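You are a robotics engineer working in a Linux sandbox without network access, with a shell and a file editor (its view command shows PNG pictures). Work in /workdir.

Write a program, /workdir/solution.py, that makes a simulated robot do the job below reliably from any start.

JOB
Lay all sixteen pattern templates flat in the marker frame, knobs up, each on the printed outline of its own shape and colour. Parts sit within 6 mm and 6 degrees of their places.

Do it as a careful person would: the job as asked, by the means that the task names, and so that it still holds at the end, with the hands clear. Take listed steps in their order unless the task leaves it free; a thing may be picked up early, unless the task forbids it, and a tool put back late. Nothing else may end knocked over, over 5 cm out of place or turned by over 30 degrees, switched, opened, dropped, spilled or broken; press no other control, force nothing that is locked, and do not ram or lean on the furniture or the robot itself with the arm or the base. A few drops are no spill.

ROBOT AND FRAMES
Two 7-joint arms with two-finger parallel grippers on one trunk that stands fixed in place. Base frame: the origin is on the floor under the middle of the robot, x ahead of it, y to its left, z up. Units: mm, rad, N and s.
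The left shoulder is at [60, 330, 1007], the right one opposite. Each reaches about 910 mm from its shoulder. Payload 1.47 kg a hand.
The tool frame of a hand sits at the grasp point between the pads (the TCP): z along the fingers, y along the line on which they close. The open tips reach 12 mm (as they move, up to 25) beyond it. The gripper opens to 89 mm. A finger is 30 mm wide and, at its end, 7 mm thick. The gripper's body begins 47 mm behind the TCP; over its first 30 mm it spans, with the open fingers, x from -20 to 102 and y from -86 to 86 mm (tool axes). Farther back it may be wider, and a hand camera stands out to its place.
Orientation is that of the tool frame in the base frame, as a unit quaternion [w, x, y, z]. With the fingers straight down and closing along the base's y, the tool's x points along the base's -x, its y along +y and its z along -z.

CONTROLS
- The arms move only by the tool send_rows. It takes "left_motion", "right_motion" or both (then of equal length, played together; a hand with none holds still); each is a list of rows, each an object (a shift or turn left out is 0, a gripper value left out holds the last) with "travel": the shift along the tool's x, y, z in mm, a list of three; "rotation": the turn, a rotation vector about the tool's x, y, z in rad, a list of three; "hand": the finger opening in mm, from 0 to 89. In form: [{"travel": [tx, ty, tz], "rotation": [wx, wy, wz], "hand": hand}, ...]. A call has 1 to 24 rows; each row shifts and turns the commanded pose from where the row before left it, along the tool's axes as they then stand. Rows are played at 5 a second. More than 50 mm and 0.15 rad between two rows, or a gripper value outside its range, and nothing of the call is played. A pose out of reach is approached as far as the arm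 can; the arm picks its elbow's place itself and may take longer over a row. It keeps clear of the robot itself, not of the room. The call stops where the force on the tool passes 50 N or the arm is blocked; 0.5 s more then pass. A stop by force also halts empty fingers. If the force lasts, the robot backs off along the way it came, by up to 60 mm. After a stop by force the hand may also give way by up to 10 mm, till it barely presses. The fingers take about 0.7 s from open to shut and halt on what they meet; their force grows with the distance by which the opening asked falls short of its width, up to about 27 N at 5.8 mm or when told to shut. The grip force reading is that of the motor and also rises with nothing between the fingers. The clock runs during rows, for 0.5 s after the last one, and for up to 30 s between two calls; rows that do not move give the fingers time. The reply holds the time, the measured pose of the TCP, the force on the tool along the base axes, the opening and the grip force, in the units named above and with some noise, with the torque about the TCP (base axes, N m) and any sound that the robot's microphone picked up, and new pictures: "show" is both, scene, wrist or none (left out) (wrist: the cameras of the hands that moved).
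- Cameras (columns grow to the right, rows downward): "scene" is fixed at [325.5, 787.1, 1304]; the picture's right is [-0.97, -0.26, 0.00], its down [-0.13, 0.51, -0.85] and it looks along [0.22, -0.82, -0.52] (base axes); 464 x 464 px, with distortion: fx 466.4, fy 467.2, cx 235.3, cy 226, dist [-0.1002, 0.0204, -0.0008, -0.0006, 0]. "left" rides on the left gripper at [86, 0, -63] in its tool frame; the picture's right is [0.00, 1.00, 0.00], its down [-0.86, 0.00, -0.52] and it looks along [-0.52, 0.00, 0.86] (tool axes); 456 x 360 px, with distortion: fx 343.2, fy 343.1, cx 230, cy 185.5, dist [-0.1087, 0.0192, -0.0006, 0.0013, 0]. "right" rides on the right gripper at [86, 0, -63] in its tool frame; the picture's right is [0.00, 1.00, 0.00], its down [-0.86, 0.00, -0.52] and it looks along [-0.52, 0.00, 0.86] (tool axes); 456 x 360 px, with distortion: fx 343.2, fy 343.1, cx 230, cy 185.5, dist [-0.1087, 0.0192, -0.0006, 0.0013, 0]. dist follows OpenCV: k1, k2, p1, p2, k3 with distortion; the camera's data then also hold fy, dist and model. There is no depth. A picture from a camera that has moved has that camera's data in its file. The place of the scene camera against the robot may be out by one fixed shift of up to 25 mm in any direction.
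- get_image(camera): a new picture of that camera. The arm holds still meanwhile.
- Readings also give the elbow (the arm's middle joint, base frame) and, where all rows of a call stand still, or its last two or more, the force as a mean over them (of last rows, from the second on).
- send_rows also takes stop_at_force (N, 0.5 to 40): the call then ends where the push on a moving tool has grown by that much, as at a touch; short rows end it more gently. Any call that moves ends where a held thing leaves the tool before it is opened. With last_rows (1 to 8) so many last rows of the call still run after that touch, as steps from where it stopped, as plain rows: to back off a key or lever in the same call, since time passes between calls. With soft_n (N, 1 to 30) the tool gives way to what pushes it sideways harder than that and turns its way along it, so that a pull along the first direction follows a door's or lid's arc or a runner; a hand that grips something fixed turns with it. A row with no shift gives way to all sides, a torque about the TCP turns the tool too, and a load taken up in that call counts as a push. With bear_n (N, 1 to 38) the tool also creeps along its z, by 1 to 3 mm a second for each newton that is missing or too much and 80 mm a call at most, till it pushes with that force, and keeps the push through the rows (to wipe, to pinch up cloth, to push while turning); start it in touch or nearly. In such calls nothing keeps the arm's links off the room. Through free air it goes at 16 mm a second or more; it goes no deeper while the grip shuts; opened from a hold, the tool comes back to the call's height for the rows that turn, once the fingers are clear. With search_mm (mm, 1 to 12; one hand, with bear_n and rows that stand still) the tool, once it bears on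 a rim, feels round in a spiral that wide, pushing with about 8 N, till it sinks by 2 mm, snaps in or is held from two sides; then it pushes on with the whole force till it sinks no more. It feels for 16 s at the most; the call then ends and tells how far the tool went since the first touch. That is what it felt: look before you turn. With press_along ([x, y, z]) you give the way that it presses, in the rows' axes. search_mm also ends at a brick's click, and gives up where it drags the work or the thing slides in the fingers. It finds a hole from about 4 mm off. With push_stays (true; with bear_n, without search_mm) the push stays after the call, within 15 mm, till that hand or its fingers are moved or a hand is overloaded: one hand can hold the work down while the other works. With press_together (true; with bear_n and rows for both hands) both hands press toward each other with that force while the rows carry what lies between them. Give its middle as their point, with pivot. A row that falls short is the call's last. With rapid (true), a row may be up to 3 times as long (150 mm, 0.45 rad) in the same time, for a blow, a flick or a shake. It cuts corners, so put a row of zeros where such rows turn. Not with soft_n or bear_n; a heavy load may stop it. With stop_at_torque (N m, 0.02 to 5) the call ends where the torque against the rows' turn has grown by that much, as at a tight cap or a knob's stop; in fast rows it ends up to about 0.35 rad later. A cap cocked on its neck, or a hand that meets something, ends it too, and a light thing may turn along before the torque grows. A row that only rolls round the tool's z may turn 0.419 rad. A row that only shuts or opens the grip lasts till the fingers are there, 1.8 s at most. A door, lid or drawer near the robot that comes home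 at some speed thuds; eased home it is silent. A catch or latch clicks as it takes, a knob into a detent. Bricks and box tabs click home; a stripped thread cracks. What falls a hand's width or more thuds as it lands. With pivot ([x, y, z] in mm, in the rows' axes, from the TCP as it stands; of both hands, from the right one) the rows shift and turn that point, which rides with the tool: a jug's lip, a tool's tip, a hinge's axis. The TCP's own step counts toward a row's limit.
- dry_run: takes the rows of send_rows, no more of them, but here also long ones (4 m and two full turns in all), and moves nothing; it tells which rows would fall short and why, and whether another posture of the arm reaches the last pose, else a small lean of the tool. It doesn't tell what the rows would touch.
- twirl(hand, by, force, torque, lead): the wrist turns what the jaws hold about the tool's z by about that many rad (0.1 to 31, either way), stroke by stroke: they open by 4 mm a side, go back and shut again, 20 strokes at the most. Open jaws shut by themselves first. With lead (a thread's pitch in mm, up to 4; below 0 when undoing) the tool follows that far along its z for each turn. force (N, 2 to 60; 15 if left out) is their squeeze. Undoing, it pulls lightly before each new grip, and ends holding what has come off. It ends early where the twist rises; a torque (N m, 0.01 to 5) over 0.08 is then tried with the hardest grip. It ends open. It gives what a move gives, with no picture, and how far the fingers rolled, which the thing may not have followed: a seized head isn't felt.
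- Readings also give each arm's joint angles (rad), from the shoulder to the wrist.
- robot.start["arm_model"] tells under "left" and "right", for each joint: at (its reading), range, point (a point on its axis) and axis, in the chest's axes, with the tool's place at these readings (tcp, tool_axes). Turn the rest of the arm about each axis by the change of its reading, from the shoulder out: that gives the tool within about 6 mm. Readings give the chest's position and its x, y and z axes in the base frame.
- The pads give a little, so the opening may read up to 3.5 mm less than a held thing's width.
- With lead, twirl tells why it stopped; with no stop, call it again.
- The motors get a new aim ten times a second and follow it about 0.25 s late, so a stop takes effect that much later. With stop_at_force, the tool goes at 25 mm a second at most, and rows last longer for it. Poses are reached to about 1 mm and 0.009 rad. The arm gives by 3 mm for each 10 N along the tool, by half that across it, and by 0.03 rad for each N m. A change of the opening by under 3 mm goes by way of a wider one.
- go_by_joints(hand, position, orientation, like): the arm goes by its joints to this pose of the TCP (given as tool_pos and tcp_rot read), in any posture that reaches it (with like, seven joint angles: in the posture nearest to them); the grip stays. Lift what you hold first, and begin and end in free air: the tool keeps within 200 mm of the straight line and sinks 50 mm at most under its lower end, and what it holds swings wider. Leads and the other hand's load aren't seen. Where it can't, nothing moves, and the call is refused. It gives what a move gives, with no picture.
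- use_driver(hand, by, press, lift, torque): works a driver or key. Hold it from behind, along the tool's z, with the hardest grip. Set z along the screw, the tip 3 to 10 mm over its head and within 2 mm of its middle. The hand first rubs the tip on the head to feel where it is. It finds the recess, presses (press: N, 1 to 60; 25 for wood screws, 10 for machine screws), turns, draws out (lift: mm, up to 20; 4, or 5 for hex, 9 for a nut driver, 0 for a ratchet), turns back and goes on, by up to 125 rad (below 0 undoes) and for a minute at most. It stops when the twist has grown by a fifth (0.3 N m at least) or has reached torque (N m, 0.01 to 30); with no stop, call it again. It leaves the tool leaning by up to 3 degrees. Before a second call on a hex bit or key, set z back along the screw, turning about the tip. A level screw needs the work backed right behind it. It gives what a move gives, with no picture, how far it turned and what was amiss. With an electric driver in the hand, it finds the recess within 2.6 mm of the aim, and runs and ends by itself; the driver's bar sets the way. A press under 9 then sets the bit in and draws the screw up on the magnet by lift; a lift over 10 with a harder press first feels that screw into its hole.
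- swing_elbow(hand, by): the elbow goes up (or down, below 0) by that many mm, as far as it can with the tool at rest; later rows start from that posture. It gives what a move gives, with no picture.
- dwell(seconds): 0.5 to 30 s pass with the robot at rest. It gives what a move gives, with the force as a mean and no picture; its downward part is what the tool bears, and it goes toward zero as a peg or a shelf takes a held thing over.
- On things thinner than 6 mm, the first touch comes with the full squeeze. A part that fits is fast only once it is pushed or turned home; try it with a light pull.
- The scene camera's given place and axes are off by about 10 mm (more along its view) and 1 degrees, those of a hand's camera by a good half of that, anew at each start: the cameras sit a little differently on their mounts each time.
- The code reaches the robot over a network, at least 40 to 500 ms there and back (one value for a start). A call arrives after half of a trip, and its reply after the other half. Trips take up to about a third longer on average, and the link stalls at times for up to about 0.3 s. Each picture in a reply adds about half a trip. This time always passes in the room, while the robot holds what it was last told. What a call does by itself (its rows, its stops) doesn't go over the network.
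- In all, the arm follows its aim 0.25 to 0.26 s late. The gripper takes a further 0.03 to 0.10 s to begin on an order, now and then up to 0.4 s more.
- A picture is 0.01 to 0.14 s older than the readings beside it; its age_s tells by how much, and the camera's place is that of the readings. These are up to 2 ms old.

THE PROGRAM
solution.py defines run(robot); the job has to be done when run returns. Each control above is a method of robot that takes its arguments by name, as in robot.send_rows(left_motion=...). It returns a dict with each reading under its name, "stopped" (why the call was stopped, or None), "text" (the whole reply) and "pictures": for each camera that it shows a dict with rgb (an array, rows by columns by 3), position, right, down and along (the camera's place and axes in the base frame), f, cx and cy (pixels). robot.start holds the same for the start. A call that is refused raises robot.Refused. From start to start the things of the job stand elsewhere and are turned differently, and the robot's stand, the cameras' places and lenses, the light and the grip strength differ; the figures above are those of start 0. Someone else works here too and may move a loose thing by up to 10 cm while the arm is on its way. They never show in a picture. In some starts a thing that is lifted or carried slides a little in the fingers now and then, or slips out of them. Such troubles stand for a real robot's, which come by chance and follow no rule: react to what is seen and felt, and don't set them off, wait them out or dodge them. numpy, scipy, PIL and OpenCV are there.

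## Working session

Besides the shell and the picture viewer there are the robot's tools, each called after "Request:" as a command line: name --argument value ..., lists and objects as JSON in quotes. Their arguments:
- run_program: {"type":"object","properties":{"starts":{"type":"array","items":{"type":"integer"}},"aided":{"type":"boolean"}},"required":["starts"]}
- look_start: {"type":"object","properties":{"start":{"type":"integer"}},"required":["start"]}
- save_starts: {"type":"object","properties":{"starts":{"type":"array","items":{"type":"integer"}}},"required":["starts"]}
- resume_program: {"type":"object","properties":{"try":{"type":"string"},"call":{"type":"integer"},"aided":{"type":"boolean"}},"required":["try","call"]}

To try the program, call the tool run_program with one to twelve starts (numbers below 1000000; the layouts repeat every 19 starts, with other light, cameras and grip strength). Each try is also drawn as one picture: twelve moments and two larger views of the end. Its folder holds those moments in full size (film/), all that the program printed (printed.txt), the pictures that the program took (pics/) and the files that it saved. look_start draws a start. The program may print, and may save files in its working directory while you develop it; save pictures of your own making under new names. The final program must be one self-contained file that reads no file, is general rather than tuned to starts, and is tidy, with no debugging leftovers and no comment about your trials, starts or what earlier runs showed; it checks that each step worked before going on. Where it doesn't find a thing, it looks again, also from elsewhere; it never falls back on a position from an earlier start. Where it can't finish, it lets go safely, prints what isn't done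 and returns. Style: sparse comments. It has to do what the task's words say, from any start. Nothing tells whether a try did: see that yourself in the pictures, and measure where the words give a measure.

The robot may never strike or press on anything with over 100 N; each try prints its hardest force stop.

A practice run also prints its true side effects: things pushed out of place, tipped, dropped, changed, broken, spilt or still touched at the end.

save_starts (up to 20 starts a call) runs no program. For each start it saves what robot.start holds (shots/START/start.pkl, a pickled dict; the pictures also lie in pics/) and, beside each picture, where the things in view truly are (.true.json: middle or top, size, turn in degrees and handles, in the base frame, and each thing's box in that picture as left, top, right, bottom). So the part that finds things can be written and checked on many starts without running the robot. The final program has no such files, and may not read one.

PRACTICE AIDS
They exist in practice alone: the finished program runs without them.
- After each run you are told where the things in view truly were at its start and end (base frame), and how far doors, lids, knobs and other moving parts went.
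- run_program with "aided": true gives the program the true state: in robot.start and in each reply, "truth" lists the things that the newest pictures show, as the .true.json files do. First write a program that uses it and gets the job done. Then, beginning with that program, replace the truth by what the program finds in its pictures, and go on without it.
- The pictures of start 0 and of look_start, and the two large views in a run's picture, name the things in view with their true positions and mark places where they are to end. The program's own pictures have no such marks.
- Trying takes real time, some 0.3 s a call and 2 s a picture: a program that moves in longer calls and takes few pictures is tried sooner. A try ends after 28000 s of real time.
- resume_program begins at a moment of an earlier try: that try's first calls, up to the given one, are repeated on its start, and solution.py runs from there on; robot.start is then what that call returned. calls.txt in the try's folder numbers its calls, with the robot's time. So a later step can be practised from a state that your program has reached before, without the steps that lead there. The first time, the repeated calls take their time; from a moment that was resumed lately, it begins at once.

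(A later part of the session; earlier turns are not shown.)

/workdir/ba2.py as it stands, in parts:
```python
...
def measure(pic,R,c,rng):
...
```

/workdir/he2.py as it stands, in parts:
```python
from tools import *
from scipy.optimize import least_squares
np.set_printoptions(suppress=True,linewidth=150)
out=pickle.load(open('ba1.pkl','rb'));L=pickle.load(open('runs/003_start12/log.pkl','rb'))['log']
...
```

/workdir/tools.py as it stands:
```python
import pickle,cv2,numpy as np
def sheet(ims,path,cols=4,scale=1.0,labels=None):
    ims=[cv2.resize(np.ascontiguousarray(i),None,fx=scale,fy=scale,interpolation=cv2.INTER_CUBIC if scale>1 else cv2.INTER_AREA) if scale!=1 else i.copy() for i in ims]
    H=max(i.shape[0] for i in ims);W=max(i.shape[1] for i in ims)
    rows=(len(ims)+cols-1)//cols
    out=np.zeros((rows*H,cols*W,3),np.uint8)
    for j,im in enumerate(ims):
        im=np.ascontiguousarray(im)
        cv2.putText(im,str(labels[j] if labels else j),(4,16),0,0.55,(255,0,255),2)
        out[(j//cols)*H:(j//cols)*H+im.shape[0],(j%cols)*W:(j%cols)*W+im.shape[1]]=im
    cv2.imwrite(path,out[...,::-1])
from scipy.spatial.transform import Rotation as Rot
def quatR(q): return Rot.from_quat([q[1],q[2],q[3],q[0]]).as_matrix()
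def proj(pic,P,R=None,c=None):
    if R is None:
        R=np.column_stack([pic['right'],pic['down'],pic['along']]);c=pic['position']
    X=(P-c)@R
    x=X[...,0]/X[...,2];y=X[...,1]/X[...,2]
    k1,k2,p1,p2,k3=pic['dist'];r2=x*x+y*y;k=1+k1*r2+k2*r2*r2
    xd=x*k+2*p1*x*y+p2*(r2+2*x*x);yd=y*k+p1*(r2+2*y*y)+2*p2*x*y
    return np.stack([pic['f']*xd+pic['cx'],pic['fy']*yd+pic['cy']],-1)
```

View /workdir/v/a.png

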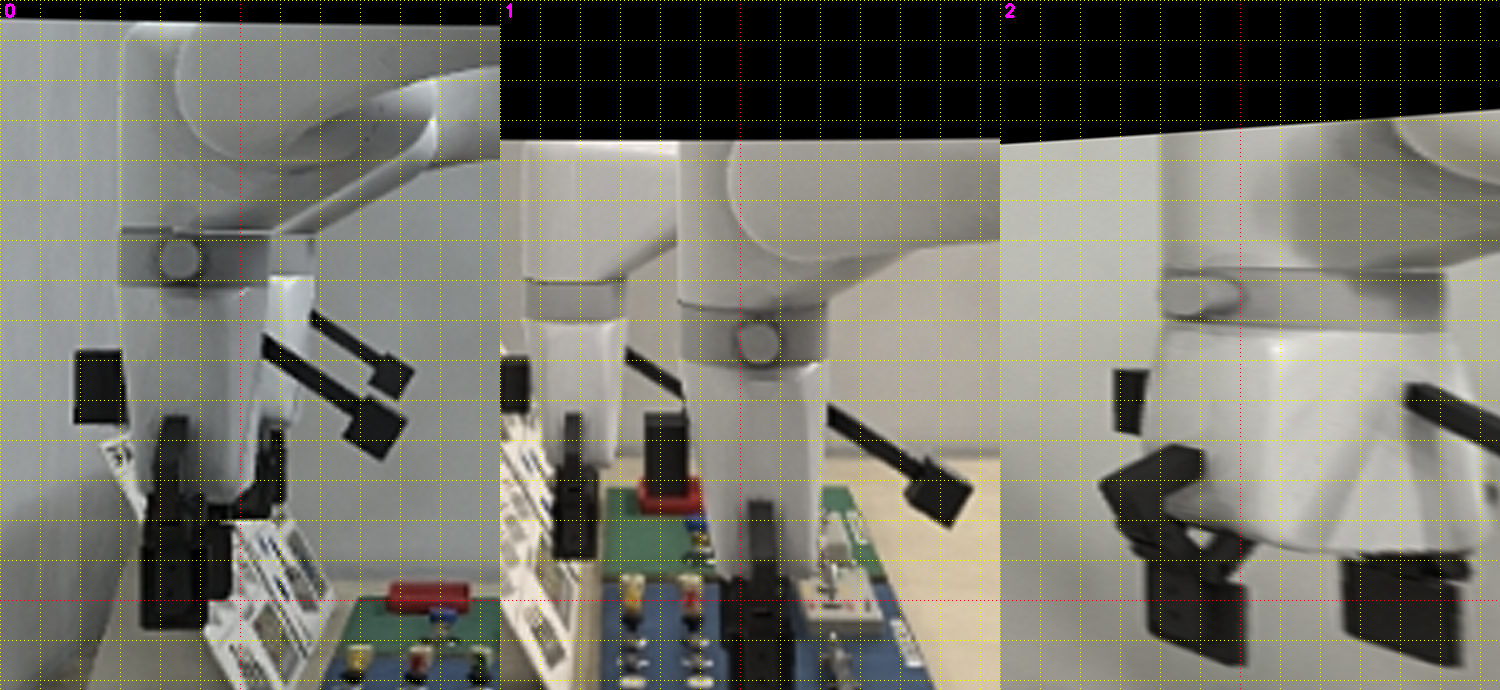

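```bash
mkdir -p /workdir/src; cd /workdir/src; cat > p1_geom.py <<'E'
"""Lays the sixteen pattern templates on their printed outlines in the marker frame."""
import cv2
import numpy as np
from scipy.ndimage import gaussian_filter1d
from scipy.spatial.transform import Rotation

UP = np.array([0.0, 0.0, 1.0])


# ---------------------------------------------------------------- poses

def pose(p=(0, 0, 0), rot=(0, 0, 0)):
    T = np.eye(4)
    T[:3, :3] = Rotation.from_rotvec(rot).as_matrix() if np.ndim(rot) == 1 else rot
    T[:3, 3] = p
    return T


def level(p, yaw):
    return pose(p, UP * yaw)


def inv(T):
    return pose(-T[:3, :3].T @ T[:3, 3], T[:3, :3].T)


def shifted(T, by):
    T = T.copy()
    T[..., :3, 3] += by
    return T


def apply(T, points):
    return points @ T[:3, :3].T + T[:3, 3]


def rotvec(R):
    return Rotation.from_matrix(R[..., :3, :3]).as_rotvec()


def yaw_of(T):
    return np.arctan2(T[1, 0] - T[0, 1], T[0, 0] + T[1, 1])


def tilt_of(T):
    return np.arccos(np.clip(T[2, 2], -1, 1))


def wrap(angle):
    return (angle + np.pi) % (2 * np.pi) - np.pi


def unit(v):
    return v / np.maximum(np.linalg.norm(v, axis=-1, keepdims=True), 1e-9)


def raised(points, z):
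    return np.concatenate([points, np.broadcast_to(z, points.shape[:-1])[..., None]], -1)


def tool_turn(azimuth, lean):
    """Fingers down, leaning toward the azimuth; with lean > 0 the camera is on the high side."""
    c, s = np.cos(lean), np.sin(lean)
    return level((0, 0, 0), azimuth)[:3, :3] @ np.array([[c, 0, s], [0, -1, 0], [s, 0, -c]])


# ---------------------------------------------------------------- the kit

PLATE, HEIGHT, KNOB = 5.0, 23.0, 7.0
FRAME_INNER, FRAME_OUTER = np.array([150.5, 105.5]), np.array([162.5, 117.5])
FRAME_BASE, FRAME_RIM = 8.0, 5.0
BOARD_HALF, BOARD_THICK = np.array([175.0, 440.0]), 12.0


def rectangle(x0, y0, x1, y1):
    return np.array([(x0, y0), (x1, y0), (x1, y1), (x0, y1)], float)


def rounded(w, h, r):
    a = np.linspace(0, np.pi / 2, 6)
    right = np.stack([w - r + r * np.cos(a), h - r + r * np.sin(a)], 1)
    return np.vstack([[(0, 0), (w, 0)], right, right[::-1] * (-1, 1) + (w, 0)])


def pointed(w, h, tip):
    return [(tip, 0), (w - tip, 0), (w, h / 2), (w - tip, h), (tip, h), (0, h / 2)]


def normals(outline):
    e = unit(np.roll(outline, -1, 0) - outline)
    return np.stack([e[:, 1], -e[:, 0]], 1)


def inset(outline, by):
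    n = normals(outline)
    m = np.roll(n, 1, 0)
    return outline - by * (n + m) / (1 + (n * m).sum(1))[:, None]


def edge_points(outline, spacing, margin):
    points, outward = [], []
    for a, b, n in zip(outline, np.roll(outline, -1, 0), normals(outline)):
        length = np.linalg.norm(b - a)
        count = int((length - 2 * margin) / spacing) + 1
        for t in np.linspace(margin, length - margin, count) if count > 1 else [length / 2]:
            points.append(a + (b - a) * t / length)
            outward.append(n)
    return np.array(points), np.array(outward)


class Solid:
    """An upright convex prism at a pose."""

    def __init__(self, outline, low, high, T, colour=None):
        n = normals(outline)
        faces = np.vstack([raised(n, 0.0), UP, -UP])
        self.faces = faces @ T[:3, :3].T
        self.offsets = np.r_[(n * outline).sum(1), high, -low] + self.faces @ T[:3, 3]
        self.corners = apply(T, np.vstack([raised(outline, low), raised(outline, high)]))
        self.low, self.high = self.corners.min(0), self.corners.max(0)
        self.colour = colour

    def distance(self, points):
        return (points @ self.faces.T - self.offsets).max(-1)

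    def crossed(self, points, eye, margin, begin=0.0):
        depth = self.offsets + margin - points @ self.faces.T
        rate = (eye - points) @ self.faces.T
        t = depth / np.where(abs(rate) < 1e-9, 1e-9, rate)
        enter = np.where(rate < -1e-9, t, -np.inf).max(1)
        leave = np.where(rate < -1e-9, np.inf, t).min(1)
        return np.maximum(enter, begin) < np.minimum(leave, 1.0)


RING = np.stack([np.cos(np.arange(16) * np.pi / 8), np.sin(np.arange(16) * np.pi / 8)], 1)


class Shape:
    """A template's outline about its knob, which stands on the centroid."""

    def __init__(self, name, cell, symmetric=False):
        cell = np.array(cell, float)
        m = cv2.moments(cell.astype(np.float32))
        self.centroid = np.array([m["m10"], m["m01"]]) / m["m00"]
        self.name, self.colour, self.area = name, name.split()[0], m["m00"]
        self.outline = inset(cell, 0.5) - self.centroid
        self.turns = (0.0, np.pi) if symmetric else (0.0,)
        self.points, self.outward = edge_points(self.outline, 3.0, 2.0)
        self.rim = np.vstack([self.outline, self.points])
        self.radius = np.linalg.norm(self.outline, axis=1).max()

    def solids(self, T):
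        return [Solid(self.outline, 0, PLATE, T, self.colour), Solid(RING * KNOB, PLATE, HEIGHT, T)]


SHAPES = {s.name: s for s in [
    Shape("orange back", rounded(110, 90, 24)),
    Shape("orange front", rounded(110, 60, 24)),
    Shape("orange zip facing", rectangle(0, 0, 110, 30), True),
    Shape("orange band", pointed(110, 30, 11), True),
    Shape("orange gusset", [(0, 0), (60, 0), (40, 90), (0, 90)]),
    Shape("orange flap", [(0, 0), (100, 0), (84, 45), (16, 45)]),
    Shape("orange tab", [(0, 0), (36, 0), (36, 25.5), (26, 37.5), (10, 37.5), (0, 25.5)]),
    Shape("teal back", rounded(90, 72, 20)),
    Shape("teal front", rounded(90, 48, 20)),
    Shape("teal zip facing", rectangle(0, 0, 90, 26), True),
    Shape("teal band", pointed(90, 26, 11), True),
    Shape("teal gusset", [(0, 0), (38, 0), (26, 75), (0, 75)]),
    Shape("teal flap", [(0, 0), (90, 0), (76, 38), (14, 38)]),
]}


class Slot:
    """A printed outline in the frame's axes, and how far its template is packed toward the rim."""

    def __init__(self, name, corner, degrees, pack):
        self.shape = SHAPES[name]
        self.T = level((*corner, 0), np.radians(degrees)) @ pose((*self.shape.centroid, 0))
        self.outline = apply(self.T, raised(self.shape.outline, 0.0))[:, :2]
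        self.pack = np.array(pack, float)


# In laying order. Packing outward gathers the 1 mm gaps round the last piece of each column.
SLOTS = [
    Slot("orange back", (-40, 105), 180, (-1, 1)),
    Slot("orange band", (-150, -105), 0, (-1, -1)),
    Slot("orange zip facing", (-150, -75), 0, (-1, -2)),
    Slot("orange front", (-150, -45), 0, (-1, 0)),
    Slot("orange gusset", (150, 105), 180, (1, 1)),
    Slot("orange gusset", (50, 15), 0, (2, 1)),
    Slot("orange tab", (114, -105), 0, (1, -1)),
    Slot("orange tab", (150, -30), 180, (1, -1.5)),
    Slot("teal gusset", (114, -30), 180, (1.7, -1)),
    Slot("teal gusset", (50, -105), 0, (2, -1)),
    Slot("orange flap", (150, 15), 180, (1, 0)),
    Slot("teal zip facing", (-40, 79), 0, (0, 1)),
    Slot("teal band", (-40, -105), 0, (0, -1)),
    Slot("teal flap", (50, -41), 180, (0, -2)),
    Slot("teal back", (-40, 7), 0, (0, 2)),
    Slot("teal front", (50, 7), 180, (0, 0)),
]


def rim_solids(T):
    (a, b), (c, d) = FRAME_INNER, FRAME_OUTER
    bars = [(-c, -d, -a, d), (a, -d, c, d), (-c, -d, c, -b), (-c, b, c, d)]
    return [Solid(rectangle(*bar), -FRAME_BASE, FRAME_RIM, T) for bar in bars]


# ---------------------------------------------------------------- the gripper

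FINGERTIP = 25.3
CAMERA = pose((86, 0, -63), np.array([[0, -0.8556, -0.5176], [1, 0, 0], [0, -0.5176, 0.8556]]))


def finger_solids(tool, gap):
    solids = []
    for side in (1, -1):
        for x, thick, low, high in ((15, 7, -25, FINGERTIP), (15, 13, -25, 13), (14, 24, -50, -12)):
            y0, y1 = sorted((side * gap / 2, side * (gap / 2 + thick)))
            drop = (gap - 10) ** 2 / 470
            solids.append(Solid(rectangle(-x, y0, x, y1), low - drop, high - drop, tool))
    return solids
E
cat > p2_vision.py <<'E'


# ---------------------------------------------------------------- pictures

class View:
    """An undistorted hand-camera picture and the camera's pose."""

    PAD = 14

    def __init__(self, picture, tool, gap):
        self.tool, self.gap = tool, gap
        self.axes = Rotation.from_matrix(
            np.column_stack([picture["right"], picture["down"], picture["along"]])).as_matrix()
        self.f = picture["f"]
        self.centre = np.array([picture["cx"], picture["cy"]]) + self.PAD
        lens = np.array([[self.f, 0, picture["cx"]], [0, picture.get("fy", self.f), picture["cy"]], [0, 0, 1]])
        ideal = np.array([[self.f, 0, self.centre[0]], [0, self.f, self.centre[1]], [0, 0, 1]])
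        h, w = picture["rgb"].shape[:2]
        u, v = cv2.initUndistortRectifyMap(lens, np.array(picture.get("dist", np.zeros(5)), float), None, ideal,
                                           (w + 2 * self.PAD, h + 2 * self.PAD), cv2.CV_32FC1)
        self.raw = cv2.remap(picture["rgb"], u, v, cv2.INTER_CUBIC, borderMode=cv2.BORDER_REPLICATE)
        self.inside = ((u > 1) & (u < w - 2) & (v > 1) & (v < h - 2)).astype(np.uint8)
        self.inside[[0, -1]] = self.inside[:, [0, -1]] = 0
        self.calibrate(pose(CAMERA[:3, :3].T @ CAMERA[:3, 3]), np.ones(3))

    def calibrate(self, mount, gains):
        self.place(pose(self.tool[:3, 3], self.axes) @ mount)
        self.gains = gains.astype(np.float32)
        fingers = self.cover(finger_solids(self.tool, self.gap))
        self.clear = cv2.erode(self.inside & ~fingers, np.ones((7, 7), np.uint8)) > 0

    def place(self, T):
        self.T, self.back, self.eye = T, inv(T), T[:3, 3]

    @property
    def rgb(self):
        return self.raw * self.gains

    def project(self, points):
        X = apply(self.back, points)
        return self.centre + self.f * X[..., :2] / np.maximum(X[..., 2:], 1.0)

    def rays(self, pixels):
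        return raised((pixels - self.centre) / self.f, 1.0) @ self.T[:3, :3].T

    def on_plane(self, pixels, z):
        d = self.rays(pixels)
        return self.eye + d * ((z - self.eye[2]) / np.minimum(d[..., 2], -1e-3))[..., None]

    def sees(self, points):
        u, v = np.rint(self.project(points)).astype(int).T
        h, w = self.clear.shape
        return self.clear[np.clip(v, 0, h - 1), np.clip(u, 0, w - 1)]

    def cover(self, solids):
        mask = np.zeros(self.inside.shape, np.uint8)
        for solid in solids:
            pixels = np.clip(self.project(solid.corners), -2000, 2000)
            cv2.fillConvexPoly(mask, cv2.convexHull(np.rint(pixels * 8).astype(np.int32)), 1, shift=3)
        return mask

    def sample(self, pixels):
        pixels = pixels.astype(np.float32)
        return cv2.remap(self.raw, pixels[..., 0], pixels[..., 1], cv2.INTER_LINEAR) * self.gains

    def visible(self, points, solids, margin, colour=None):
        """Points in sight; plates of the given colour spoil them from behind too."""
        ok = self.sees(points)
        for solid in solids:
            if ok.any():
                begin = -1.0 if colour and solid.colour == colour else 0.0
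                ok[ok] = ~solid.crossed(points[ok], self.eye, margin, begin)
        return ok


def tint(rgb, colour):
    r, g, b = np.moveaxis(rgb, -1, 0)
    if colour == "orange":
        return (1.5 * r - g - 0.5 * b) / (r + g + b + 20)
    return (g + b - 2 * r) / (r + g + b + 20)


def brightness(rgb):
    return np.log(rgb.max(-1) + 10)


def colour_mask(view, colour):
    rgb = cv2.GaussianBlur(view.rgb, (0, 0), 0.7)
    return (tint(rgb, colour) > 0.27) & (rgb.max(-1) > 30) & view.clear


# ---------------------------------------------------------------- edge measurements

class Marks:
    """Points of a model, each with the picture line on which it was found."""

    def __init__(self, view, points, normal, pixel, sigma, tried):
        self.view, self.points, self.normal = view, points, normal
        self.pixel, self.sigma, self.tried = pixel, sigma, tried

    def residual(self, T):
        return ((self.view.project(apply(T, self.points)) - self.pixel) * self.normal).sum(1)

    def jacobian(self, T):
        C = self.view.back @ T
        X = apply(C, self.points)
        g = np.c_[self.normal, -(self.normal * X[:, :2]).sum(1) / X[:, 2]] * (self.view.f / X[:, 2:])
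        g = g @ C[:3, :3]
        return np.hstack([g, np.cross(self.points, g)])


def picture_normals(view, T, points, along, outward):
    pixel = view.project(apply(T, points))
    t = unit(view.project(apply(T, points + 0.1 * along)) - pixel)
    n = np.stack([-t[:, 1], t[:, 0]], 1)
    out = view.project(apply(T, points + 0.1 * outward)) - pixel
    return pixel, n * np.where((n * out).sum(1) < 0, -1, 1)[:, None]


def find_steps(view, T, points, along, outward, sigma, feature, least, reach):
    """Finds where a feature falls by at least so much on the way out across each point's edge."""
    if not len(points):
        return Marks(view, points, np.zeros((0, 2)), np.zeros((0, 2)), sigma, 0)
    pixel, n = picture_normals(view, T, points, along, outward)
    side = np.stack([-n[:, 1], n[:, 0]], 1)[:, None] * 0.7

    def profile(t):
        line = pixel[:, None] + n[:, None] * t[..., None]
        return (view.sample(line - side) + view.sample(line + side)) / 2

    t = np.arange(-2 * reach - 5, 2 * reach + 6) / 2
    windows = np.lib.stride_tricks.sliding_window_view(feature(profile(t[None])), 11, axis=1)
    fall = windows @ np.array([1, 2, 3, 3, 2, 0, -2, -3, -3, -2, -1]) / 11
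    t = t[5:-5]
    best = (fall * np.exp(-0.3 * (t / reach) ** 2)).argmax(1)
    ok = (fall[np.arange(len(best)), best] > least) & (best > 0) & (best < len(t) - 1)
    at = t[best]
    for _ in range(2):
        colours = profile(at[:, None] + np.linspace(-2, 2, 9))
        span = colours[:, 0] - colours[:, -1]
        power = (span ** 2).sum(1) + 1e-6
        share = np.clip(((colours - colours[:, -1:]) * span[:, None]).sum(2) / power[:, None], 0, 1)
        at = at + (share.sum(1) - 0.5) / 2 - 2
    ok &= (power > 12 ** 2) & (abs(at - t[best]) < 1.8)
    return Marks(view, points[ok], n[ok], (pixel + n * at[:, None])[ok], sigma[ok], len(points))


def flat_directions(outward):
    return raised(np.stack([-outward[:, 1], outward[:, 0]], 1), 0.0), raised(outward, 0.0)


def plate_marks(view, T, shape, solids, reach):
    eye = apply(inv(T), view.eye)
    facing = ((eye[:2] - shape.points) * shape.outward).sum(1)
    distance = np.linalg.norm(eye - raised(shape.points, 0.0), axis=1)
    width = np.maximum(facing, 0) * PLATE * view.f / distance ** 2
    # A side face of a few pixels blurs into its two edges.
    blurred = np.clip(5 - width, 0, 1)
    points = raised(shape.points, np.where(facing > 0, blurred * PLATE / 2, PLATE))
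    if eye[2] < 0:
        points[:, 2] = PLATE - points[:, 2]
    sigma = 0.35 + 0.4 * width * blurred + 0.2 * (facing > 0)
    ok = view.visible(apply(T, points), solids + shape.solids(T)[1:], 3 * distance.mean() / view.f, shape.colour)
    along, outward = flat_directions(shape.outward[ok])
    return find_steps(view, T, points[ok], along, outward, sigma[ok], lambda c: tint(c, shape.colour), 0.08, reach)


def knob_marks(view, T, solids, reach):
    eye = apply(inv(T), view.eye)
    facing = (eye[:2] - RING * KNOB) @ np.ones(2) * 0 + ((eye[:2] - RING * KNOB) * RING).sum(1) > 0
    points = raised(RING * KNOB, np.where(facing, PLATE, HEIGHT - 1.0))
    along, outward = flat_directions(RING)
    away = np.linalg.norm(eye[:2])
    if away > 0.25 * eye[2]:
        angles = np.arctan2(eye[1], eye[0]) + np.arccos(KNOB / away) * np.repeat([1, -1], 4)
        sides = np.stack([np.cos(angles), np.sin(angles)], 1)
        points = np.vstack([points, raised(sides * KNOB, np.tile(np.linspace(PLATE + 2, HEIGHT - 3, 4), 2))])
        along, outward = np.vstack([along, np.tile(UP, (8, 1))]), np.vstack([outward, raised(sides, 0.0)])
    ok = view.visible(apply(T, points), solids, 1.0)
    return find_steps(view, T, points[ok], along[ok], outward[ok], np.full(ok.sum(), 0.6),
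                      lambda c: -brightness(c), 0.22, reach)


class Print:
    """The dark lines printed on the frame's floor, as brightness profiles across them."""

    ACROSS = np.arange(-20, 21) * 0.15

    def __init__(self):
        sheet = np.full((2300, 3200), 190, np.uint8)
        points, outward = [], []
        for slot in SLOTS:
            for by, shade in ((0.0, 60), (0.8, 170)):
                cv2.fillPoly(sheet, [np.rint((inset(slot.outline, by) + (160, 115)) * 160).astype(np.int32)],
                             shade, shift=4)
            p, n = edge_points(inset(slot.outline, 0.4), 4.0, 3.0)
            keep = (abs(p) < FRAME_INNER - 3.5).all(1)
            points.append(p[keep])
            outward.append(n[keep])
        self.points, self.outward = np.vstack(points), np.vstack(outward)
        grid = ((self.points[:, None] + self.outward[:, None] * self.ACROSS[:, None] + (160, 115)) * 10)
        grid = grid.astype(np.float32)
        self.profiles = cv2.remap(sheet, grid[..., 0], grid[..., 1], cv2.INTER_LINEAR).astype(float)
        self.trend = np.linalg.qr(np.stack([np.ones(41), self.ACROSS], 1))[0]

    def marks(self, view, T, solids, reach):
        points = raised(self.points, 0.0)
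        ok = view.visible(apply(T, points), solids, 2.5)
        if not ok.any():
            return Marks(view, points[ok], np.zeros((0, 2)), np.zeros((0, 2)), np.zeros(0), 0)
        points, (along, outward) = points[ok], flat_directions(self.outward[ok])
        scale = np.median(np.linalg.norm(apply(T, points) - view.eye, axis=1)) / view.f
        steps = int(reach * scale / 0.15) + 2
        line = points[:, None] + outward[:, None] * (np.arange(-20 - steps, 21 + steps) * 0.15)[:, None]
        seen = sum(view.sample(view.project(apply(T, line + along[:, None] * s))).mean(-1) for s in (-1.2, 0, 1.2))
        extra = max(reach / 4 - 0.5, 0.01) * scale
        seen = gaussian_filter1d(seen, extra / 0.15, axis=1, mode="nearest")
        model = gaussian_filter1d(self.profiles[ok], np.hypot(0.85 * scale, extra) / 0.15, axis=1, mode="nearest")
        model = unit(model - model @ self.trend @ self.trend.T)
        windows = np.lib.stride_tricks.sliding_window_view(seen, 41, axis=1)
        windows = windows - windows @ self.trend @ self.trend.T
        match = np.einsum("nkt,nt->nk", windows, model) / (np.linalg.norm(windows, axis=2) + 3)
        best = match.argmax(1)
        k, i = np.clip(best, 1, 2 * steps - 1), np.arange(len(best))
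        a, b, c = match[i, k - 1], match[i, k], match[i, k + 1]
        offset = (k - steps + 0.5 * (a - c) / np.minimum(a - 2 * b + c, -1e-9)) * 0.15
        good = (k == best) & (b > 0.75)
        _, n = picture_normals(view, T, points, along, outward)
        pixel = view.project(apply(T, points + outward * offset[:, None]))
        return Marks(view, points[good], n[good], pixel[good], np.full(good.sum(), 0.25), len(points))


PRINT = Print()
RIM_POINTS, RIM_OUTWARD = edge_points(rectangle(*-FRAME_OUTER, *FRAME_OUTER), 6.0, 4.0)


def rim_marks(view, T, solids, reach):
    points = raised(RIM_POINTS, FRAME_RIM)
    ok = ((apply(inv(T), view.eye)[:2] - RIM_POINTS) * RIM_OUTWARD).sum(1) < 0
    ok &= view.visible(apply(T, points), solids, 1.5)
    along, outward = flat_directions(RIM_OUTWARD[ok])
    return find_steps(view, T, points[ok], along, outward, np.full(ok.sum(), 0.8), brightness, 0.2, reach)


class Fit:
    """Moves a pose onto what is measured. The prior's spread is given along its own or other axes."""

    def __init__(self, T, measure, spread, reaches, prior=None, axes=np.eye(3)):
        prior = T if prior is None else prior
        weigh = np.kron(np.eye(2), axes.T) / np.array(spread, float)[:, None]
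        stiff = weigh.T @ weigh
        for reach in reaches:
            marks = measure(T, reach)
            sigma = np.concatenate([m.sigma for m in marks])
            for width in (reach / 1.5, reach / 2.5, reach / 4, reach / 4):
                r = np.concatenate([m.residual(T) for m in marks])
                J = np.vstack([m.jacobian(T) for m in marks])
                w = 1 / sigma ** 2 / (1 + (r / np.maximum(width, 1.3 * sigma)) ** 2) ** 2
                off = inv(prior) @ T
                self.information = J.T @ (J * w[:, None]) + stiff
                step = np.linalg.solve(self.information, -J.T @ (w * r) - stiff @ np.r_[off[:3, 3], rotvec(off)])
                T = T @ pose(step[:3], step[3:])
        self.T, self.marks = T, marks
        self.found = int((abs(np.concatenate([m.residual(T) for m in marks])) < 0.4 + 1.3 * sigma).sum())
        self.tried = sum(m.tried for m in marks)
        self.share = self.found / max(self.tried, 1)
        self.error = np.sqrt(np.diag(np.linalg.inv(self.information)))


# ---------------------------------------------------------------- maps of the table

class Map:
    """Pictures laid on a level plane; rows run along x, columns along y."""

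    def __init__(self, views, z, cell, low=(200, -760), high=(1020, 660)):
        self.low, self.cell = np.array(low, float), cell
        x, y = np.meshgrid(np.arange(low[0], high[0], cell), np.arange(low[1], high[1], cell), indexing="ij")
        points = raised(np.stack([x, y], -1), z)
        total, weight = np.zeros(x.shape + (3,), np.float32), np.zeros(x.shape, np.float32)
        for view in views:
            steep = unit(view.eye - points)[..., 2]
            w = view.sees(points.reshape(-1, 3)).reshape(x.shape) * steep ** 12
            total += view.sample(view.project(points)) * w[..., None]
            weight += w
        self.known = weight > 1e-4
        self.rgb = total / np.maximum(weight, 1e-9)[..., None]

    def draw(self, polygons, yaw, half):
        size = 2 * int(half / self.cell) + 1
        image = np.zeros((size, size), np.float32)
        for outline, value in polygons:
            p = apply(level((0, 0, 0), yaw), raised(outline, 0.0))[:, 1::-1] / self.cell + size // 2
            cv2.fillPoly(image, [np.rint(p * 8).astype(np.int32)], float(value), shift=3)
        return image

    def match(self, layers, yaws, half):
        """Best place and turn for (picture, polygons) pairs, by their summed product."""
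        best = (-np.inf, None, None)
        for yaw in yaws:
            score = sum(cv2.filter2D((picture * self.known).astype(np.float32), -1, self.draw(polygons, yaw, half),
                                     borderType=cv2.BORDER_CONSTANT) for picture, polygons in layers)
            at = np.unravel_index(score.argmax(), score.shape)
            if score[at] > best[0]:
                best = (score[at] * self.cell ** 2, self.low + np.array(at) * self.cell, yaw)
        return best


def greenness(rgb):
    r, g, b = np.moveaxis(rgb, -1, 0)
    return np.minimum(g - r, 1.3 * (g - b)) / (r + g + b + 20)


def mat_shade(views):
    """The colour of the dark grey mat, which fills much of any wide view."""
    pixels = np.vstack([v.raw[v.clear][::7] for v in views]).astype(float)
    total = pixels.sum(1)
    dull = pixels[(np.ptp(pixels, axis=1) < 0.07 * total + 3) & (total > 110) & (total < 330)]
    return np.median(dull, 0)


def spot_frame(chart, yaws):
    warm = tint(chart.rgb, "orange") - tint(chart.rgb, "teal")
    lit = np.clip(brightness(chart.rgb) - np.log(95), -0.25, 0.25) * 4
    hue = np.clip((warm - 0.12) / 0.15, -1, 1) * (lit > 0)
    outer = rectangle(*-FRAME_OUTER, *FRAME_OUTER)
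    cells = [(slot.outline, 1 if slot.shape.colour == "orange" else -1.5) for slot in SLOTS]
    return chart.match([(hue, cells), (lit, [(inset(outer, -15), -0.7), (outer, 0.35)])], yaws, 225)


def spot_wall(chart):
    """The line where the green table top ends at the light wall: x = a + b y."""
    green = cv2.GaussianBlur(np.clip(greenness(chart.rgb), -0.02, 0.06), (0, 0), 0.8)
    plain = chart.known & (tint(chart.rgb, "orange") < 0.15) & (tint(chart.rgb, "teal") < 0.2)
    k, far = 3, 12
    fall = np.zeros_like(green)
    fall[k:-far] = (green[:-k - far] - green[2 * k:k - far]) * (
        plain[:-k - far] & plain[2 * k:k - far] & plain[k + far:] & (chart.rgb[k + far:].mean(-1) > 100))
    y = chart.low[1] + np.arange(fall.shape[1]) * chart.cell
    rows, columns = np.indices(fall.shape, np.float32)
    best = (-np.inf, None, None)
    for slope in np.linspace(-0.1, 0.1, 81):
        score = cv2.remap(fall, columns, rows + np.float32(slope * y / chart.cell), cv2.INTER_LINEAR).sum(1)
        if score.max() > best[0]:
            best = (score.max(), chart.low[0] + score.argmax() * chart.cell, slope)
    return best[0] * chart.cell, best[1], best[2]


def spot_board(chart, yaws):
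    grey = (tint(chart.rgb, "orange") < 0.15) & (tint(chart.rgb, "teal") < 0.2)
    green = np.clip((greenness(chart.rgb) - 0.02) / 0.015, -1, 1)
    mat = np.where(green < 0, -green * (chart.rgb.max(-1) < 110), -green) * grey
    outline = rectangle(*-BOARD_HALF, *BOARD_HALF)
    return chart.match([(mat, [(inset(outline, -20), -1), (outline, 1), (inset(outline, 20), 0)])], yaws, 480)
E
sed -i 's/    facing = (eye\[:2\] - RING \* KNOB) @ np.ones(2) \* 0 + /    facing = /' p2_vision.py
cd /workdir; cat > dev.py <<'E'
import pickle,sys,time,glob
from tools import sheet,quatR
for f in sorted(glob.glob('/workdir/src/p*.py')): exec(compile(open(f).read(),f,'exec'))
np.set_printoptions(suppress=True,linewidth=170,precision=2)
def mkview(r,h):
    return View(r['pictures'][h],pose(r[h+'_tool_pos'],quatR(r[h+'_tcp_rot'])),r[h+'_finger_gap'])
def truth(i):
    th={}
    for c in ['scene','left','right']:
        import json
        for t in json.load(open(f'/workdir/shots/{i%19}/pics/000_{c}.true.json'))['things']: th[(t['name'],tuple(t['centre']))]=t
    return list(th.values())
E
cat > t1.py <<'E'
from dev import *
for i in range(19):
    st=pickle.load(open(f'shots/{i}/start.pkl','rb'))
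    vs=[mkview(st,h) for h in('left','right')];sh=[]
    for v in vs:
        s=mat_shade([v]);sh.append(s);v.gains=(72/s).astype(np.float32)
    t=time.time()
    f=spot_frame(Map(vs,760,5),np.radians(np.arange(-180,180,4)))
    w=spot_wall(Map(vs,740,2))
    tr=truth(i)[0]
    print(i,sh,round(f[0]),f[1]-tr['centre'][:2],round(np.degrees(wrap(f[2]-np.radians(tr['yaw'])))),np.round(w,3),round(time.time()-t,1))
E
python3 t1.py
```

```text
0 [array([66., 65., 66.]), array([73., 70., 70.])] 34040 [-44. -40.] -89 [ 19.82 836.    -0.03] 0.6
1 [array([76., 70., 67.]), array([70., 68., 69.])] 32103 [-49. -48.] -89 [ 24.75 738.    -0.01] 0.6
2 [array([69., 69., 71.]), array([80., 81., 81.])] 29907 [-34. -36.] -90 [ 20.41 856.     0.01] 0.6
3 [array([75., 76., 81.]), array([71., 71., 73.])] 29938 [-66. -45.] -91 [ 18.62 748.     0.03] 0.6
4 [array([67., 70., 71.]), array([63., 68., 71.])] 34891 [175. 152.] -87 [ 18.9 748.    0. ] 0.6
5 [array([71., 72., 72.]), array([69., 75., 77.])] 62314 [0. 5.] -176 [ 18.33 834.     0.01] 0.7
6 [array([67., 70., 73.]), array([69., 69., 70.])] 88488 [0. 0.] 3 [ 18.79 750.    -0.02] 0.6
7 [array([79., 75., 73.]), array([70., 69., 70.])] 58771 [6. 8.] 173 [ 17.91 836.     0.  ] 0.6
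8 [array([64., 66., 66.]), array([76., 78., 78.])] 32198 [-173.  163.] -89 [  7.5  520.     0.03] 0.6
9 [array([74., 69., 67.]), array([75., 71., 72.])] 29346 [-54. -43.] -91 [ 21.16 736.    -0.01] 0.6
10 [array([72., 74., 80.]), array([72., 75., 79.])] 34467 [-38. -50.] -91 [ 20.24 794.     0.02] 0.6
11 [array([67., 68., 71.]), array([69., 72., 76.])] 30563 [-71. -53.] -89 [ 27.11 742.     0.  ] 0.6
12 [array([65., 63., 64.]), array([75., 77., 79.])] 32644 [-44. -46.] -89 [ 24.43 746.     0.01] 0.6
13 [array([81., 80., 78.]), array([73., 73., 72.])] 33269 [-46. -51.] -90 [ 17.29 746.    -0.03] 0.6
14 [array([70., 71., 73.]), array([76., 78., 81.])] 35631 [ 212. -166.] -89 [ 23.45 840.     0.02] 0.6
15 [array([64., 62., 61.]), array([82., 73., 70.])] 32096 [-57. -49.] -89 [ 15.61 788.     0.02] 0.6
16 [array([73., 75., 80.]), array([72., 76., 84.])] 34175 [-50. -51.] -87 [ 24.46 744.    -0.01] 0.6
17 [array([71., 74., 79.]), array([70., 76., 81.])] 32152 [-53. -48.] -90 [ 21.4 738.    0. ] 0.6
18 [array([85., 82., 82.]), array([59., 58., 59.])] 49694 [14. -1.] 176 [ 21.83 504.     0.  ] 0.6
```

```bash
cd /workdir/src; python3 - <<'E'
s=open('p2_vision.py').read()
s=s.replace("best = (score[at] * self.cell ** 2, self.low + np.array(at) * self.cell, yaw)\n        return best","best = (score[at], self.low + np.array(at) * self.cell, yaw)\n        return best[0] * self.cell ** 2, best[1], best[2]")
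open('p2_vision.py','w').write(s)
s=open('p1_geom.py').read()
s=s.replace("from scipy.spatial.transform","from scipy.optimize import least_squares\nfrom scipy.spatial.transform")
open('p1_geom.py','w').write(s)
E
cat > p3_motion.py <<'E'


# ---------------------------------------------------------------- room for the hand

def block_points(xs, ys, zs):
    return np.stack(np.meshgrid(xs, ys, zs), -1).reshape(-1, 3).astype(float)


BODY_POINTS = np.vstack([
    block_points([-22, 0, 22], [-52, -26, 0, 26, 52], [-47]),
    block_points([-31, 31], [-52, 0, 52], [-90]),
    block_points([-61], [-24, 0, 24], [-88, -128]),
    block_points([74], [-14, -5, 5, 14], [-74, -98]),
    block_points([84, 94], [-14, -5, 5, 14], [-58]),
    block_points([104], [-14, -5, 5, 14], [-66, -86]),
    raised(RING[::2] * 43, -160.0), raised(RING[::2] * 43, -290.0)])


def finger_points(gap):
    h = gap / 2
    one = np.vstack([block_points(np.linspace(-15, 15, 7), [h, h + 7], [FINGERTIP]),
                     block_points([-15, 15], [h, h + 7], [19]),
                     block_points([-15, -5, 5, 15], [h, h + 13], [13]),
                     block_points([-15, 15], [h + 13], [2]),
                     block_points([-15, 15], [h + 26], [-14]),
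                     block_points([-12, 12], [h + 46], [-55])])
    return np.vstack([one, one * (1, -1, 1)])


class Room:
    """The wall, the table top and the things on it."""

    def __init__(self, wall, table, solids):
        self.wall, self.table, self.solids = wall, table, solids

    def to_wall(self, points):
        return self.wall[0] + self.wall[1] * points[..., 1] - points[..., 0]

    def clearance(self, poses, points):
        """For each pose, how far (30 at most) the points that ride on it stay off everything."""
        P = points @ poses[:, :3, :3].transpose(0, 2, 1) + poses[:, None, :3, 3]
        d = np.minimum(np.minimum(self.to_wall(P), P[..., 2] - self.table), 30.0)
        low, high = P.min((0, 1)), P.max((0, 1))
        for solid in self.solids:
            if (solid.low - 30 < high).all() and (solid.high + 30 > low).all():
                near = ((P > solid.low - 30) & (P < solid.high + 30)).all(-1)
                d[near] = np.minimum(d[near], solid.distance(P[near]))
        return d.min(1)

    def slack(self, tools, gap):
        """Room left beyond the margins, which are narrow for the fingers."""
        tools = np.reshape(tools, (-1, 4, 4))
        return np.minimum(4 * (self.clearance(tools, finger_points(gap)) - 0.5),
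                          self.clearance(tools, BODY_POINTS) - 4)


def between(A, B, step=40.0, turn=0.13):
    """Poses from A (left out) to B."""
    spin = rotvec(B[:3, :3] @ A[:3, :3].T)
    shift = B[:3, 3] - A[:3, 3]
    count = max(1, int(np.ceil(max(np.linalg.norm(shift) / step, np.linalg.norm(spin) / turn))))
    return [pose(A[:3, 3] + shift * t, pose(rot=spin * t)[:3, :3] @ A[:3, :3])
            for t in np.arange(1, count + 1) / count]


# ---------------------------------------------------------------- the arms

class Retry(Exception):
    """A step did not work; the job looks again and plans anew."""


class Kinematics:
    def __init__(self, start, name):
        model = start["arm_model"][name]
        chest = pose(start["chest position"], Rotation.from_matrix(np.array(start["chest axes"]).T).as_matrix())
        self.at, self.range = np.array(model["at"]), np.array(model["range"])
        self.points = apply(chest, np.array(model["point"]))
        self.axes = unit(np.array(model["axis"]) @ chest[:3, :3].T)
        self.tool = chest @ pose(model["tcp"], Rotation.from_matrix(np.array(model["tool_axes"]).T).as_matrix())
        self.shoulder = self.points[0]

    def forward(self, q):
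        """Tool poses and Jacobians for rows of joint angles."""
        R, t = np.tile(np.eye(3), (len(q), 1, 1)), np.zeros((len(q), 3))
        points, axes = [], []
        for point, axis, angle in zip(self.points, self.axes, (q - self.at).T):
            points.append(R @ point + t)
            axes.append(R @ axis)
            R = R @ Rotation.from_rotvec(angle[:, None] * axis).as_matrix()
            t = points[-1] - R @ point
        T = np.tile(np.eye(4), (len(q), 1, 1))
        T[:, :3, :3], T[:, :3, 3] = R @ self.tool[:3, :3], R @ self.tool[:3, 3] + t
        points, axes = np.stack(points, 1), np.stack(axes, 1)
        return T, np.concatenate([np.cross(axes, T[:, None, :3, 3] - points) / 300, axes], 2)

    def track(self, q, tools, steps, free):
        for _ in range(steps):
            T, J = self.forward(q)
            error = np.hstack([(tools[:, :3, 3] - T[:, :3, 3]) / 300,
                               rotvec(tools[:, :3, :3] @ T[:, :3, :3].transpose(0, 2, 1))])
            J = J * np.array(free)[:, None]
            step = (J @ np.linalg.solve(J.transpose(0, 2, 1) @ J + 1e-3 * np.eye(6), error[..., None]))[..., 0]
            q = q + step / np.maximum(1, abs(step).max(1) / 0.4)[:, None]
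        return q, np.linalg.norm(error, axis=1)

    def ease(self, q, error):
        """How far (rad) a posture is from a joint's end, a stretched arm or a straight wrist."""
        ends = np.minimum(q - self.range[:, 0], self.range[:, 1] - q).min(1)
        ease = np.minimum.reduce([ends - 0.1, q[:, 3] - 0.72, q[:, 5] - 0.2])
        return np.where(error < 0.005, ease, -1.0)

    def solve(self, tools):
        """Elbow-up postures for tool poses, and their ease."""
        tools = np.reshape(tools, (-1, 4, 4))
        wrist = tools[:, :3, 3] - 247 * tools[:, :3, 2] - self.shoulder
        q = np.tile([0, 0.4, 0, 1.7, 0, 1.0, 0], (len(tools), 1))
        q[:, 0] = np.arctan2(wrist[:, 1], wrist[:, 0]) * np.sign(self.axes[0, 2])
        T, J = self.forward(q)
        x = tools[:, :3, 0]
        q[:, 6] = np.arctan2((np.cross(T[:, :3, 0], x) * J[:, 6, 3:]).sum(1), (T[:, :3, 0] * x).sum(1))
        q, error = self.track(q, tools, 11, [1, 1, 0, 1, 1, 1, 1])
        q[:, 6] = wrap(q[:, 6])
        return q, self.ease(q, error)

    def follow(self, q, path):
        """The least ease along a path, the joints moving as little as they can."""
        q, least = np.array([q]), 1.0
        for tool in path:
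            q, error = self.track(q, tool[None], 4, np.ones(7))
            least = min(least, self.ease(q, error)[0])
            if least < -0.3:
                break
        return least


class Arm:
    def __init__(self, robot, name):
        self.robot, self.name = robot, name
        self.side = 1 if name == "left" else -1
        self.kinematics = Kinematics(robot.start, name)
        self.mount, self.gains = pose(CAMERA[:3, :3].T @ CAMERA[:3, 3]), np.ones(3)
        self.read(robot.start)
        self.aim = self.tool
        self.home = pose((300, 470 * self.side, 1000), tool_turn(0.5 * self.side, 0))

    def read(self, reply):
        w, x, y, z = reply[self.name + "_tcp_rot"]
        self.tool = pose(reply[self.name + "_tool_pos"], Rotation.from_quat([x, y, z, w]).as_matrix())
        self.q = np.array(reply[self.name + "_joint angles"])
        self.gap = reply[self.name + "_finger_gap"]
        self.force = np.array(reply.get(self.name + "_mean force", reply[self.name + "_wrist_force"]))
        self.torque = np.array(reply[self.name + "_wrist_torque"])
        self.reply = reply

    def view(self):
        view = View(self.reply["pictures"][self.name], self.tool, self.gap)
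        view.calibrate(self.mount, self.gains)
        return view

    def look(self):
        self.send([self.aim], show="wrist")
        return self.view()

    def rows(self, path):
        rows, last = [], self.aim
        for tool in path:
            step, last = inv(last) @ tool, tool
            rows.append({"travel": step[:3, 3].tolist(), "rotation": rotvec(step).tolist()})
        return rows

    def send(self, path, gap=None, **options):
        """Plays a path; tells whether it ran to its end."""
        for first in range(0, len(path), 24):
            part = path[first:first + 24]
            rows = self.rows(part)
            if gap is not None:
                rows[0]["hand"] = float(gap)
            self.read(self.robot.send_rows(**{self.name + "_motion": rows}, **options))
            if any("out of reach" in key for key in self.reply):
                self.aim = self.tool
                raise Retry("the arm fell short")
            if self.reply["stopped"]:
                self.aim = self.tool
                return False
            self.aim = part[-1]
        return True

    def glide(self, path, gap=None):
        """Through free air, coming gently to rest."""
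        last = between(([self.aim] + path)[-2], path[-1], 14.0, 0.06)
        if not self.send(path[:-1] + last + [path[-1]], gap):
            raise Retry(self.reply["stopped"])

    def move(self, *tools, step=40.0, gap=None):
        self.glide([T for A, B in zip((self.aim,) + tools, tools) for T in between(A, B, step)], gap)

    def feel(self, tool, force=3.0, step=4.0):
        """A slow move that ends at a touch; tells whether it arrived."""
        return self.send(between(self.aim, tool, step, 0.03) + [tool], stop_at_force=force)

    def trim(self, tool, within=0.45):
        """Takes out what the readings show to be left of a move."""
        for _ in range(3):
            shift, spin = tool[:3, 3] - self.tool[:3, 3], rotvec(tool[:3, :3] @ self.tool[:3, :3].T)
            if np.linalg.norm(shift[:2]) < within and abs(shift[2]) < 2 * within and abs(spin).max() < 0.013 * within:
                break
            self.aim = self.tool
            self.move(tool)

    def grip(self, gap):
        self.send([self.aim] * 3, gap)

    def can_play(self, path):
        for_test = path[::max(1, -(-len(path) // 23))] + [path[-1]]
        reply = self.robot.dry_run(**{self.name + "_motion": self.rows(for_test[:24])})
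        return "short" not in reply["text"]

    def swing(self, tool, q):
        x, y, z, w = Rotation.from_matrix(tool[:3, :3]).as_quat().tolist()
        try:
            self.read(self.robot.go_by_joints(hand=self.name, position=tool[:3, 3].tolist(),
                                              orientation=[w, x, y, z], like=q.tolist()))
        except self.robot.Refused:
            return False
        if self.reply["stopped"] or np.linalg.norm(self.tool[:3, 3] - tool[:3, 3]) > 8:
            self.aim = self.tool
            raise Retry("a swing of the arm ended early")
        self.aim = tool
        return True

    def travel(self, tool, room, load=None):
        """To a pose in the elbow-up posture, drawing up and back from the wall as far as is needed."""
        points = np.vstack([BODY_POINTS, finger_points(self.gap)] + ([] if load is None else [load]))

        def drawn_back(T, height, distance):
            p = T[:3, 3]
            return shifted(T, (min(0, room.to_wall(p) - distance), 0, max(0, room.table + height - p[2])))

        for height, distance in ((120, 0), (140, 110), (160, 170), (200, 230), (260, 300)):
            start, end = drawn_back(self.aim, height, distance), drawn_back(tool, height, distance)
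            q, ease = self.kinematics.solve(end)
            here, error = self.kinematics.track(self.q[None], start[None], 8, np.ones(7))
            sweep = self.kinematics.forward(here + (q - here) * np.linspace(0, 1, 25)[:, None])[0]
            if ease[0] < -0.25 or error[0] > 0.02 or room.clearance(sweep, points).min() < 30:
                continue
            if np.linalg.norm(start[:3, 3] - self.aim[:3, 3]) > 1:
                self.move(shifted(self.aim, UP * (start[2, 3] - self.aim[2, 3])), start)
            if self.swing(end, q[0]) or self.swing_by_stages(end, q[0], here[0]):
                if np.linalg.norm(tool[:3, 3] - end[:3, 3]) > 1:
                    self.move(shifted(tool, UP * (end[2, 3] - tool[2, 3])), tool)
                return
        raise Retry("no free way for the arm")

    def swing_by_stages(self, tool, q, here):
        stages = here + (q - here) * np.array([[1 / 3], [2 / 3]])
        return all(self.swing(T, s) for T, s in zip([*self.kinematics.forward(stages)[0], tool], [*stages, q]))
E
cat > p4_survey.py <<'E'


# ---------------------------------------------------------------- the job

OPEN, LOOSE = 34.0, 24.0


def aimed(target, distance, azimuth, lean):
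    """The tool pose whose camera looks at a point from that far."""
    R = tool_turn(np.radians(azimuth), np.radians(lean))
    return pose(target - R @ (CAMERA[:3, 2] * distance + CAMERA[:3, 3]), R)


def fit_frame(view, T, solids, spread, reaches):
    def measure(at, reach):
        return [PRINT.marks(view, at, solids + rim_solids(at), reach), rim_marks(view, at, solids, reach)]
    return Fit(T, measure, spread, reaches)


class Survey:
    def __init__(self, robot):
        self.robot = robot
        self.arms = [Arm(robot, "left"), Arm(robot, "right")]
        self.active = None
        self.wall, self.floor, self.frame, self.board = None, None, None, None
        self.pieces = []

    def room(self, without=None):
        solids = [] if self.frame is None else rim_solids(self.frame) + [
            Solid(rectangle(*-FRAME_OUTER, *FRAME_OUTER), -FRAME_BASE, 0, self.frame)]
        if self.board is not None:
            solids.append(Solid(rectangle(*-BOARD_HALF, *BOARD_HALF), -BOARD_THICK, 0, self.board))
        solids += [s for piece in self.pieces if piece is not without for s in piece.solids()]
        return Room(self.wall, self.floor - FRAME_BASE - BOARD_THICK, solids)

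    def use(self, arm):
        """Only one arm at a time is over the table."""
        for other in self.arms:
            if other is not arm and np.linalg.norm(other.aim[:3, 3] - other.home[:3, 3]) > 30:
                other.travel(other.home, self.room())
        self.active = arm

    def viewpoint(self, arm, target, distance, ways):
        """The first of the (azimuth, lean) ways from which the arm can look at a point."""
        toward = target - arm.kinematics.shoulder
        bearing = np.degrees(np.arctan2(toward[1], toward[0]))
        tools = np.array([aimed(target, distance, bearing + azimuth, lean) for azimuth, lean in ways])
        good = (arm.kinematics.solve(tools)[1] > -0.05) & (self.room().slack(tools, OPEN) > 20)
        good &= (tools[:, 1, 3] * arm.side > -330) & (tools[:, 0, 3] > 230)
        return tools[good.argmax()] if good.any() else None

    def take(self, arm, tool):
        self.use(arm)
        arm.travel(tool, self.room())
        return arm.look()

    def first_look(self):
        """Finds the wall and the frame from where the hands can safely be."""
        self.floor = 760.0
        self.wall = (max(arm.tool[0, 3] for arm in self.arms) + 330, 0.0)
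        views = {arm: [arm.view()] for arm in self.arms}
        for arm in self.arms:
            arm.grip(OPEN)
        for arm in self.arms[::-1]:
            tool = pose((470, 190 * arm.side - 40, 1070), tool_turn(np.radians(165 * arm.side), np.radians(-5)))
            arm.move(shifted(arm.aim, (0, 0, 0)))
            arm.travel(pose((440, 230 * arm.side - 40, 1040), tool_turn(0, np.radians(50))), self.room())
            views[arm].append(arm.look())
            arm.gains = 72 / mat_shade(views[arm])
            for view in views[arm]:
                view.calibrate(arm.mount, arm.gains)
        views = sum(views.values(), [])
        score, a, b = spot_wall(Map(views, 740, 2))
        self.wall = (a, b)
        score2, p, yaw = spot_frame(Map(views, self.floor, 5), np.radians(np.arange(-180, 180, 4)))
        self.frame = level((*p, self.floor), yaw)
        print("first", score, self.wall, score2, p, np.degrees(yaw))

    def calibration_views(self):
        for arm in self.arms:
            target = self.frame[:3, 3] + (0, 30 * arm.side, 0)
            for ways in ([(0, 31), (0, 40), (30, 40)], [(80, 10), (120, 10), (60, 25)], [(-80, 10), (-120, 10), (-60, 25)],
                         [(150 * arm.side, -12), (150 * arm.side, -20), (-150 * arm.side, -20)],
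                         [(150 * -arm.side, 25), (120 * -arm.side, 25), (0, 48), (90, 35)]):
                tool = self.viewpoint(arm, target, 250, ways)
                print(arm.name, ways, tool is not None)
                if tool is not None:
                    self.take(arm, tool)
            for x, y in ((-130, 250), (-130, 430), (-340, 430), (-340, 250)):
                target = np.array([self.wall[0] + x, -40 + y * arm.side, self.floor])
                tool = self.viewpoint(arm, target, 370, [(0, 35), (0, 42), (0, 25), (0, 50), (150, 5), (0, 10)])
                print(arm.name, target, tool is not None)
                if tool is not None:
                    self.take(arm, tool)
            path = between(arm.aim, shifted(arm.aim, (10, 0, 0)))
            print(self.robot.dry_run(**{arm.name + "_motion": arm.rows(path)}))
            print(self.robot.dry_run(**{arm.name + "_motion": arm.rows([shifted(arm.aim, (900, 0, 0))])}))


def run(robot):
    job = Survey(robot)
    job.first_look()
    job.calibration_views()
E
cd /workdir; cat > recorder.py <<'E'


import pickle as _pickle
_run = run
class _Rec:
    def __init__(s, robot):
        s._r = robot; s.log = []; s.start = robot.start; s.Refused = robot.Refused
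    def __getattr__(s, k):
        f = getattr(s._r, k)
        def call(**kw):
            try: r = f(**kw)
            except s._r.Refused as e:
                print('REFUSED', k, e); raise
            s.log.append((k, kw, r))
            return r
        return call
def run(robot):
    global REC
    REC = rec = _Rec(robot)
    try: _run(rec)
    finally: _pickle.dump(dict(start=robot.start, log=rec.log), open('log.pkl', 'wb'))
E
cat src/p*.py recorder.py > solution.py; python3 t1.py | cut -c50-; df -h /workdir | tail -1
```

```text
] 94538 [-4.  5.] 3 [ 19.82 836.    -0.03] 0.5
] 90053 [ 1. -3.] -1 [ 24.75 738.    -0.01] 0.4
] 89669 [11. -1.] -2 [ 20.41 856.     0.01] 0.4
] 90912 [  4. -10.] -3 [ 18.62 748.     0.03] 0.4
] 92816 [0. 7.] 1 [ 18.9 748.    0. ] 0.4
] 90478 [-5.  5.] 0 [ 18.33 834.     0.01] 0.4
] 88488 [0. 0.] 3 [ 18.79 750.    -0.02] 0.4
] 84567 [-4.  3.] 1 [ 17.91 836.     0.  ] 0.4
] 74500 [-3. -2.] -1 [  7.5  520.     0.03] 0.4
] 80970 [-4.  2.] 1 [ 21.16 736.    -0.01] 0.4
)] 98198 [2. 0.] 1 [ 20.24 794.     0.02] 0.4
)] 98425 [-1. -8.] -1 [ 27.11 742.     0.  ] 0.4
)] 94163 [1. 4.] -1 [ 24.43 746.     0.01] 0.4
)] 90703 [ 4. -1.] 2 [ 17.29 746.    -0.03] 0.4
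)] 98415 [ 2. -6.] -1 [ 23.45 840.     0.02] 0.4
)] 93546 [-2. -4.] -1 [ 15.61 788.     0.02] 0.4
)] 102398 [ 0. -1.] 1 [ 24.46 744.    -0.01] 0.4
)] 98870 [-3. -3.] 2 [ 21.4 738.    0. ] 0.4
)] 71842 [ 4. -1.] 0 [ 21.83 504.     0.  ] 0.4
/dev/vda        252G  1.5G   80G   2% /
```

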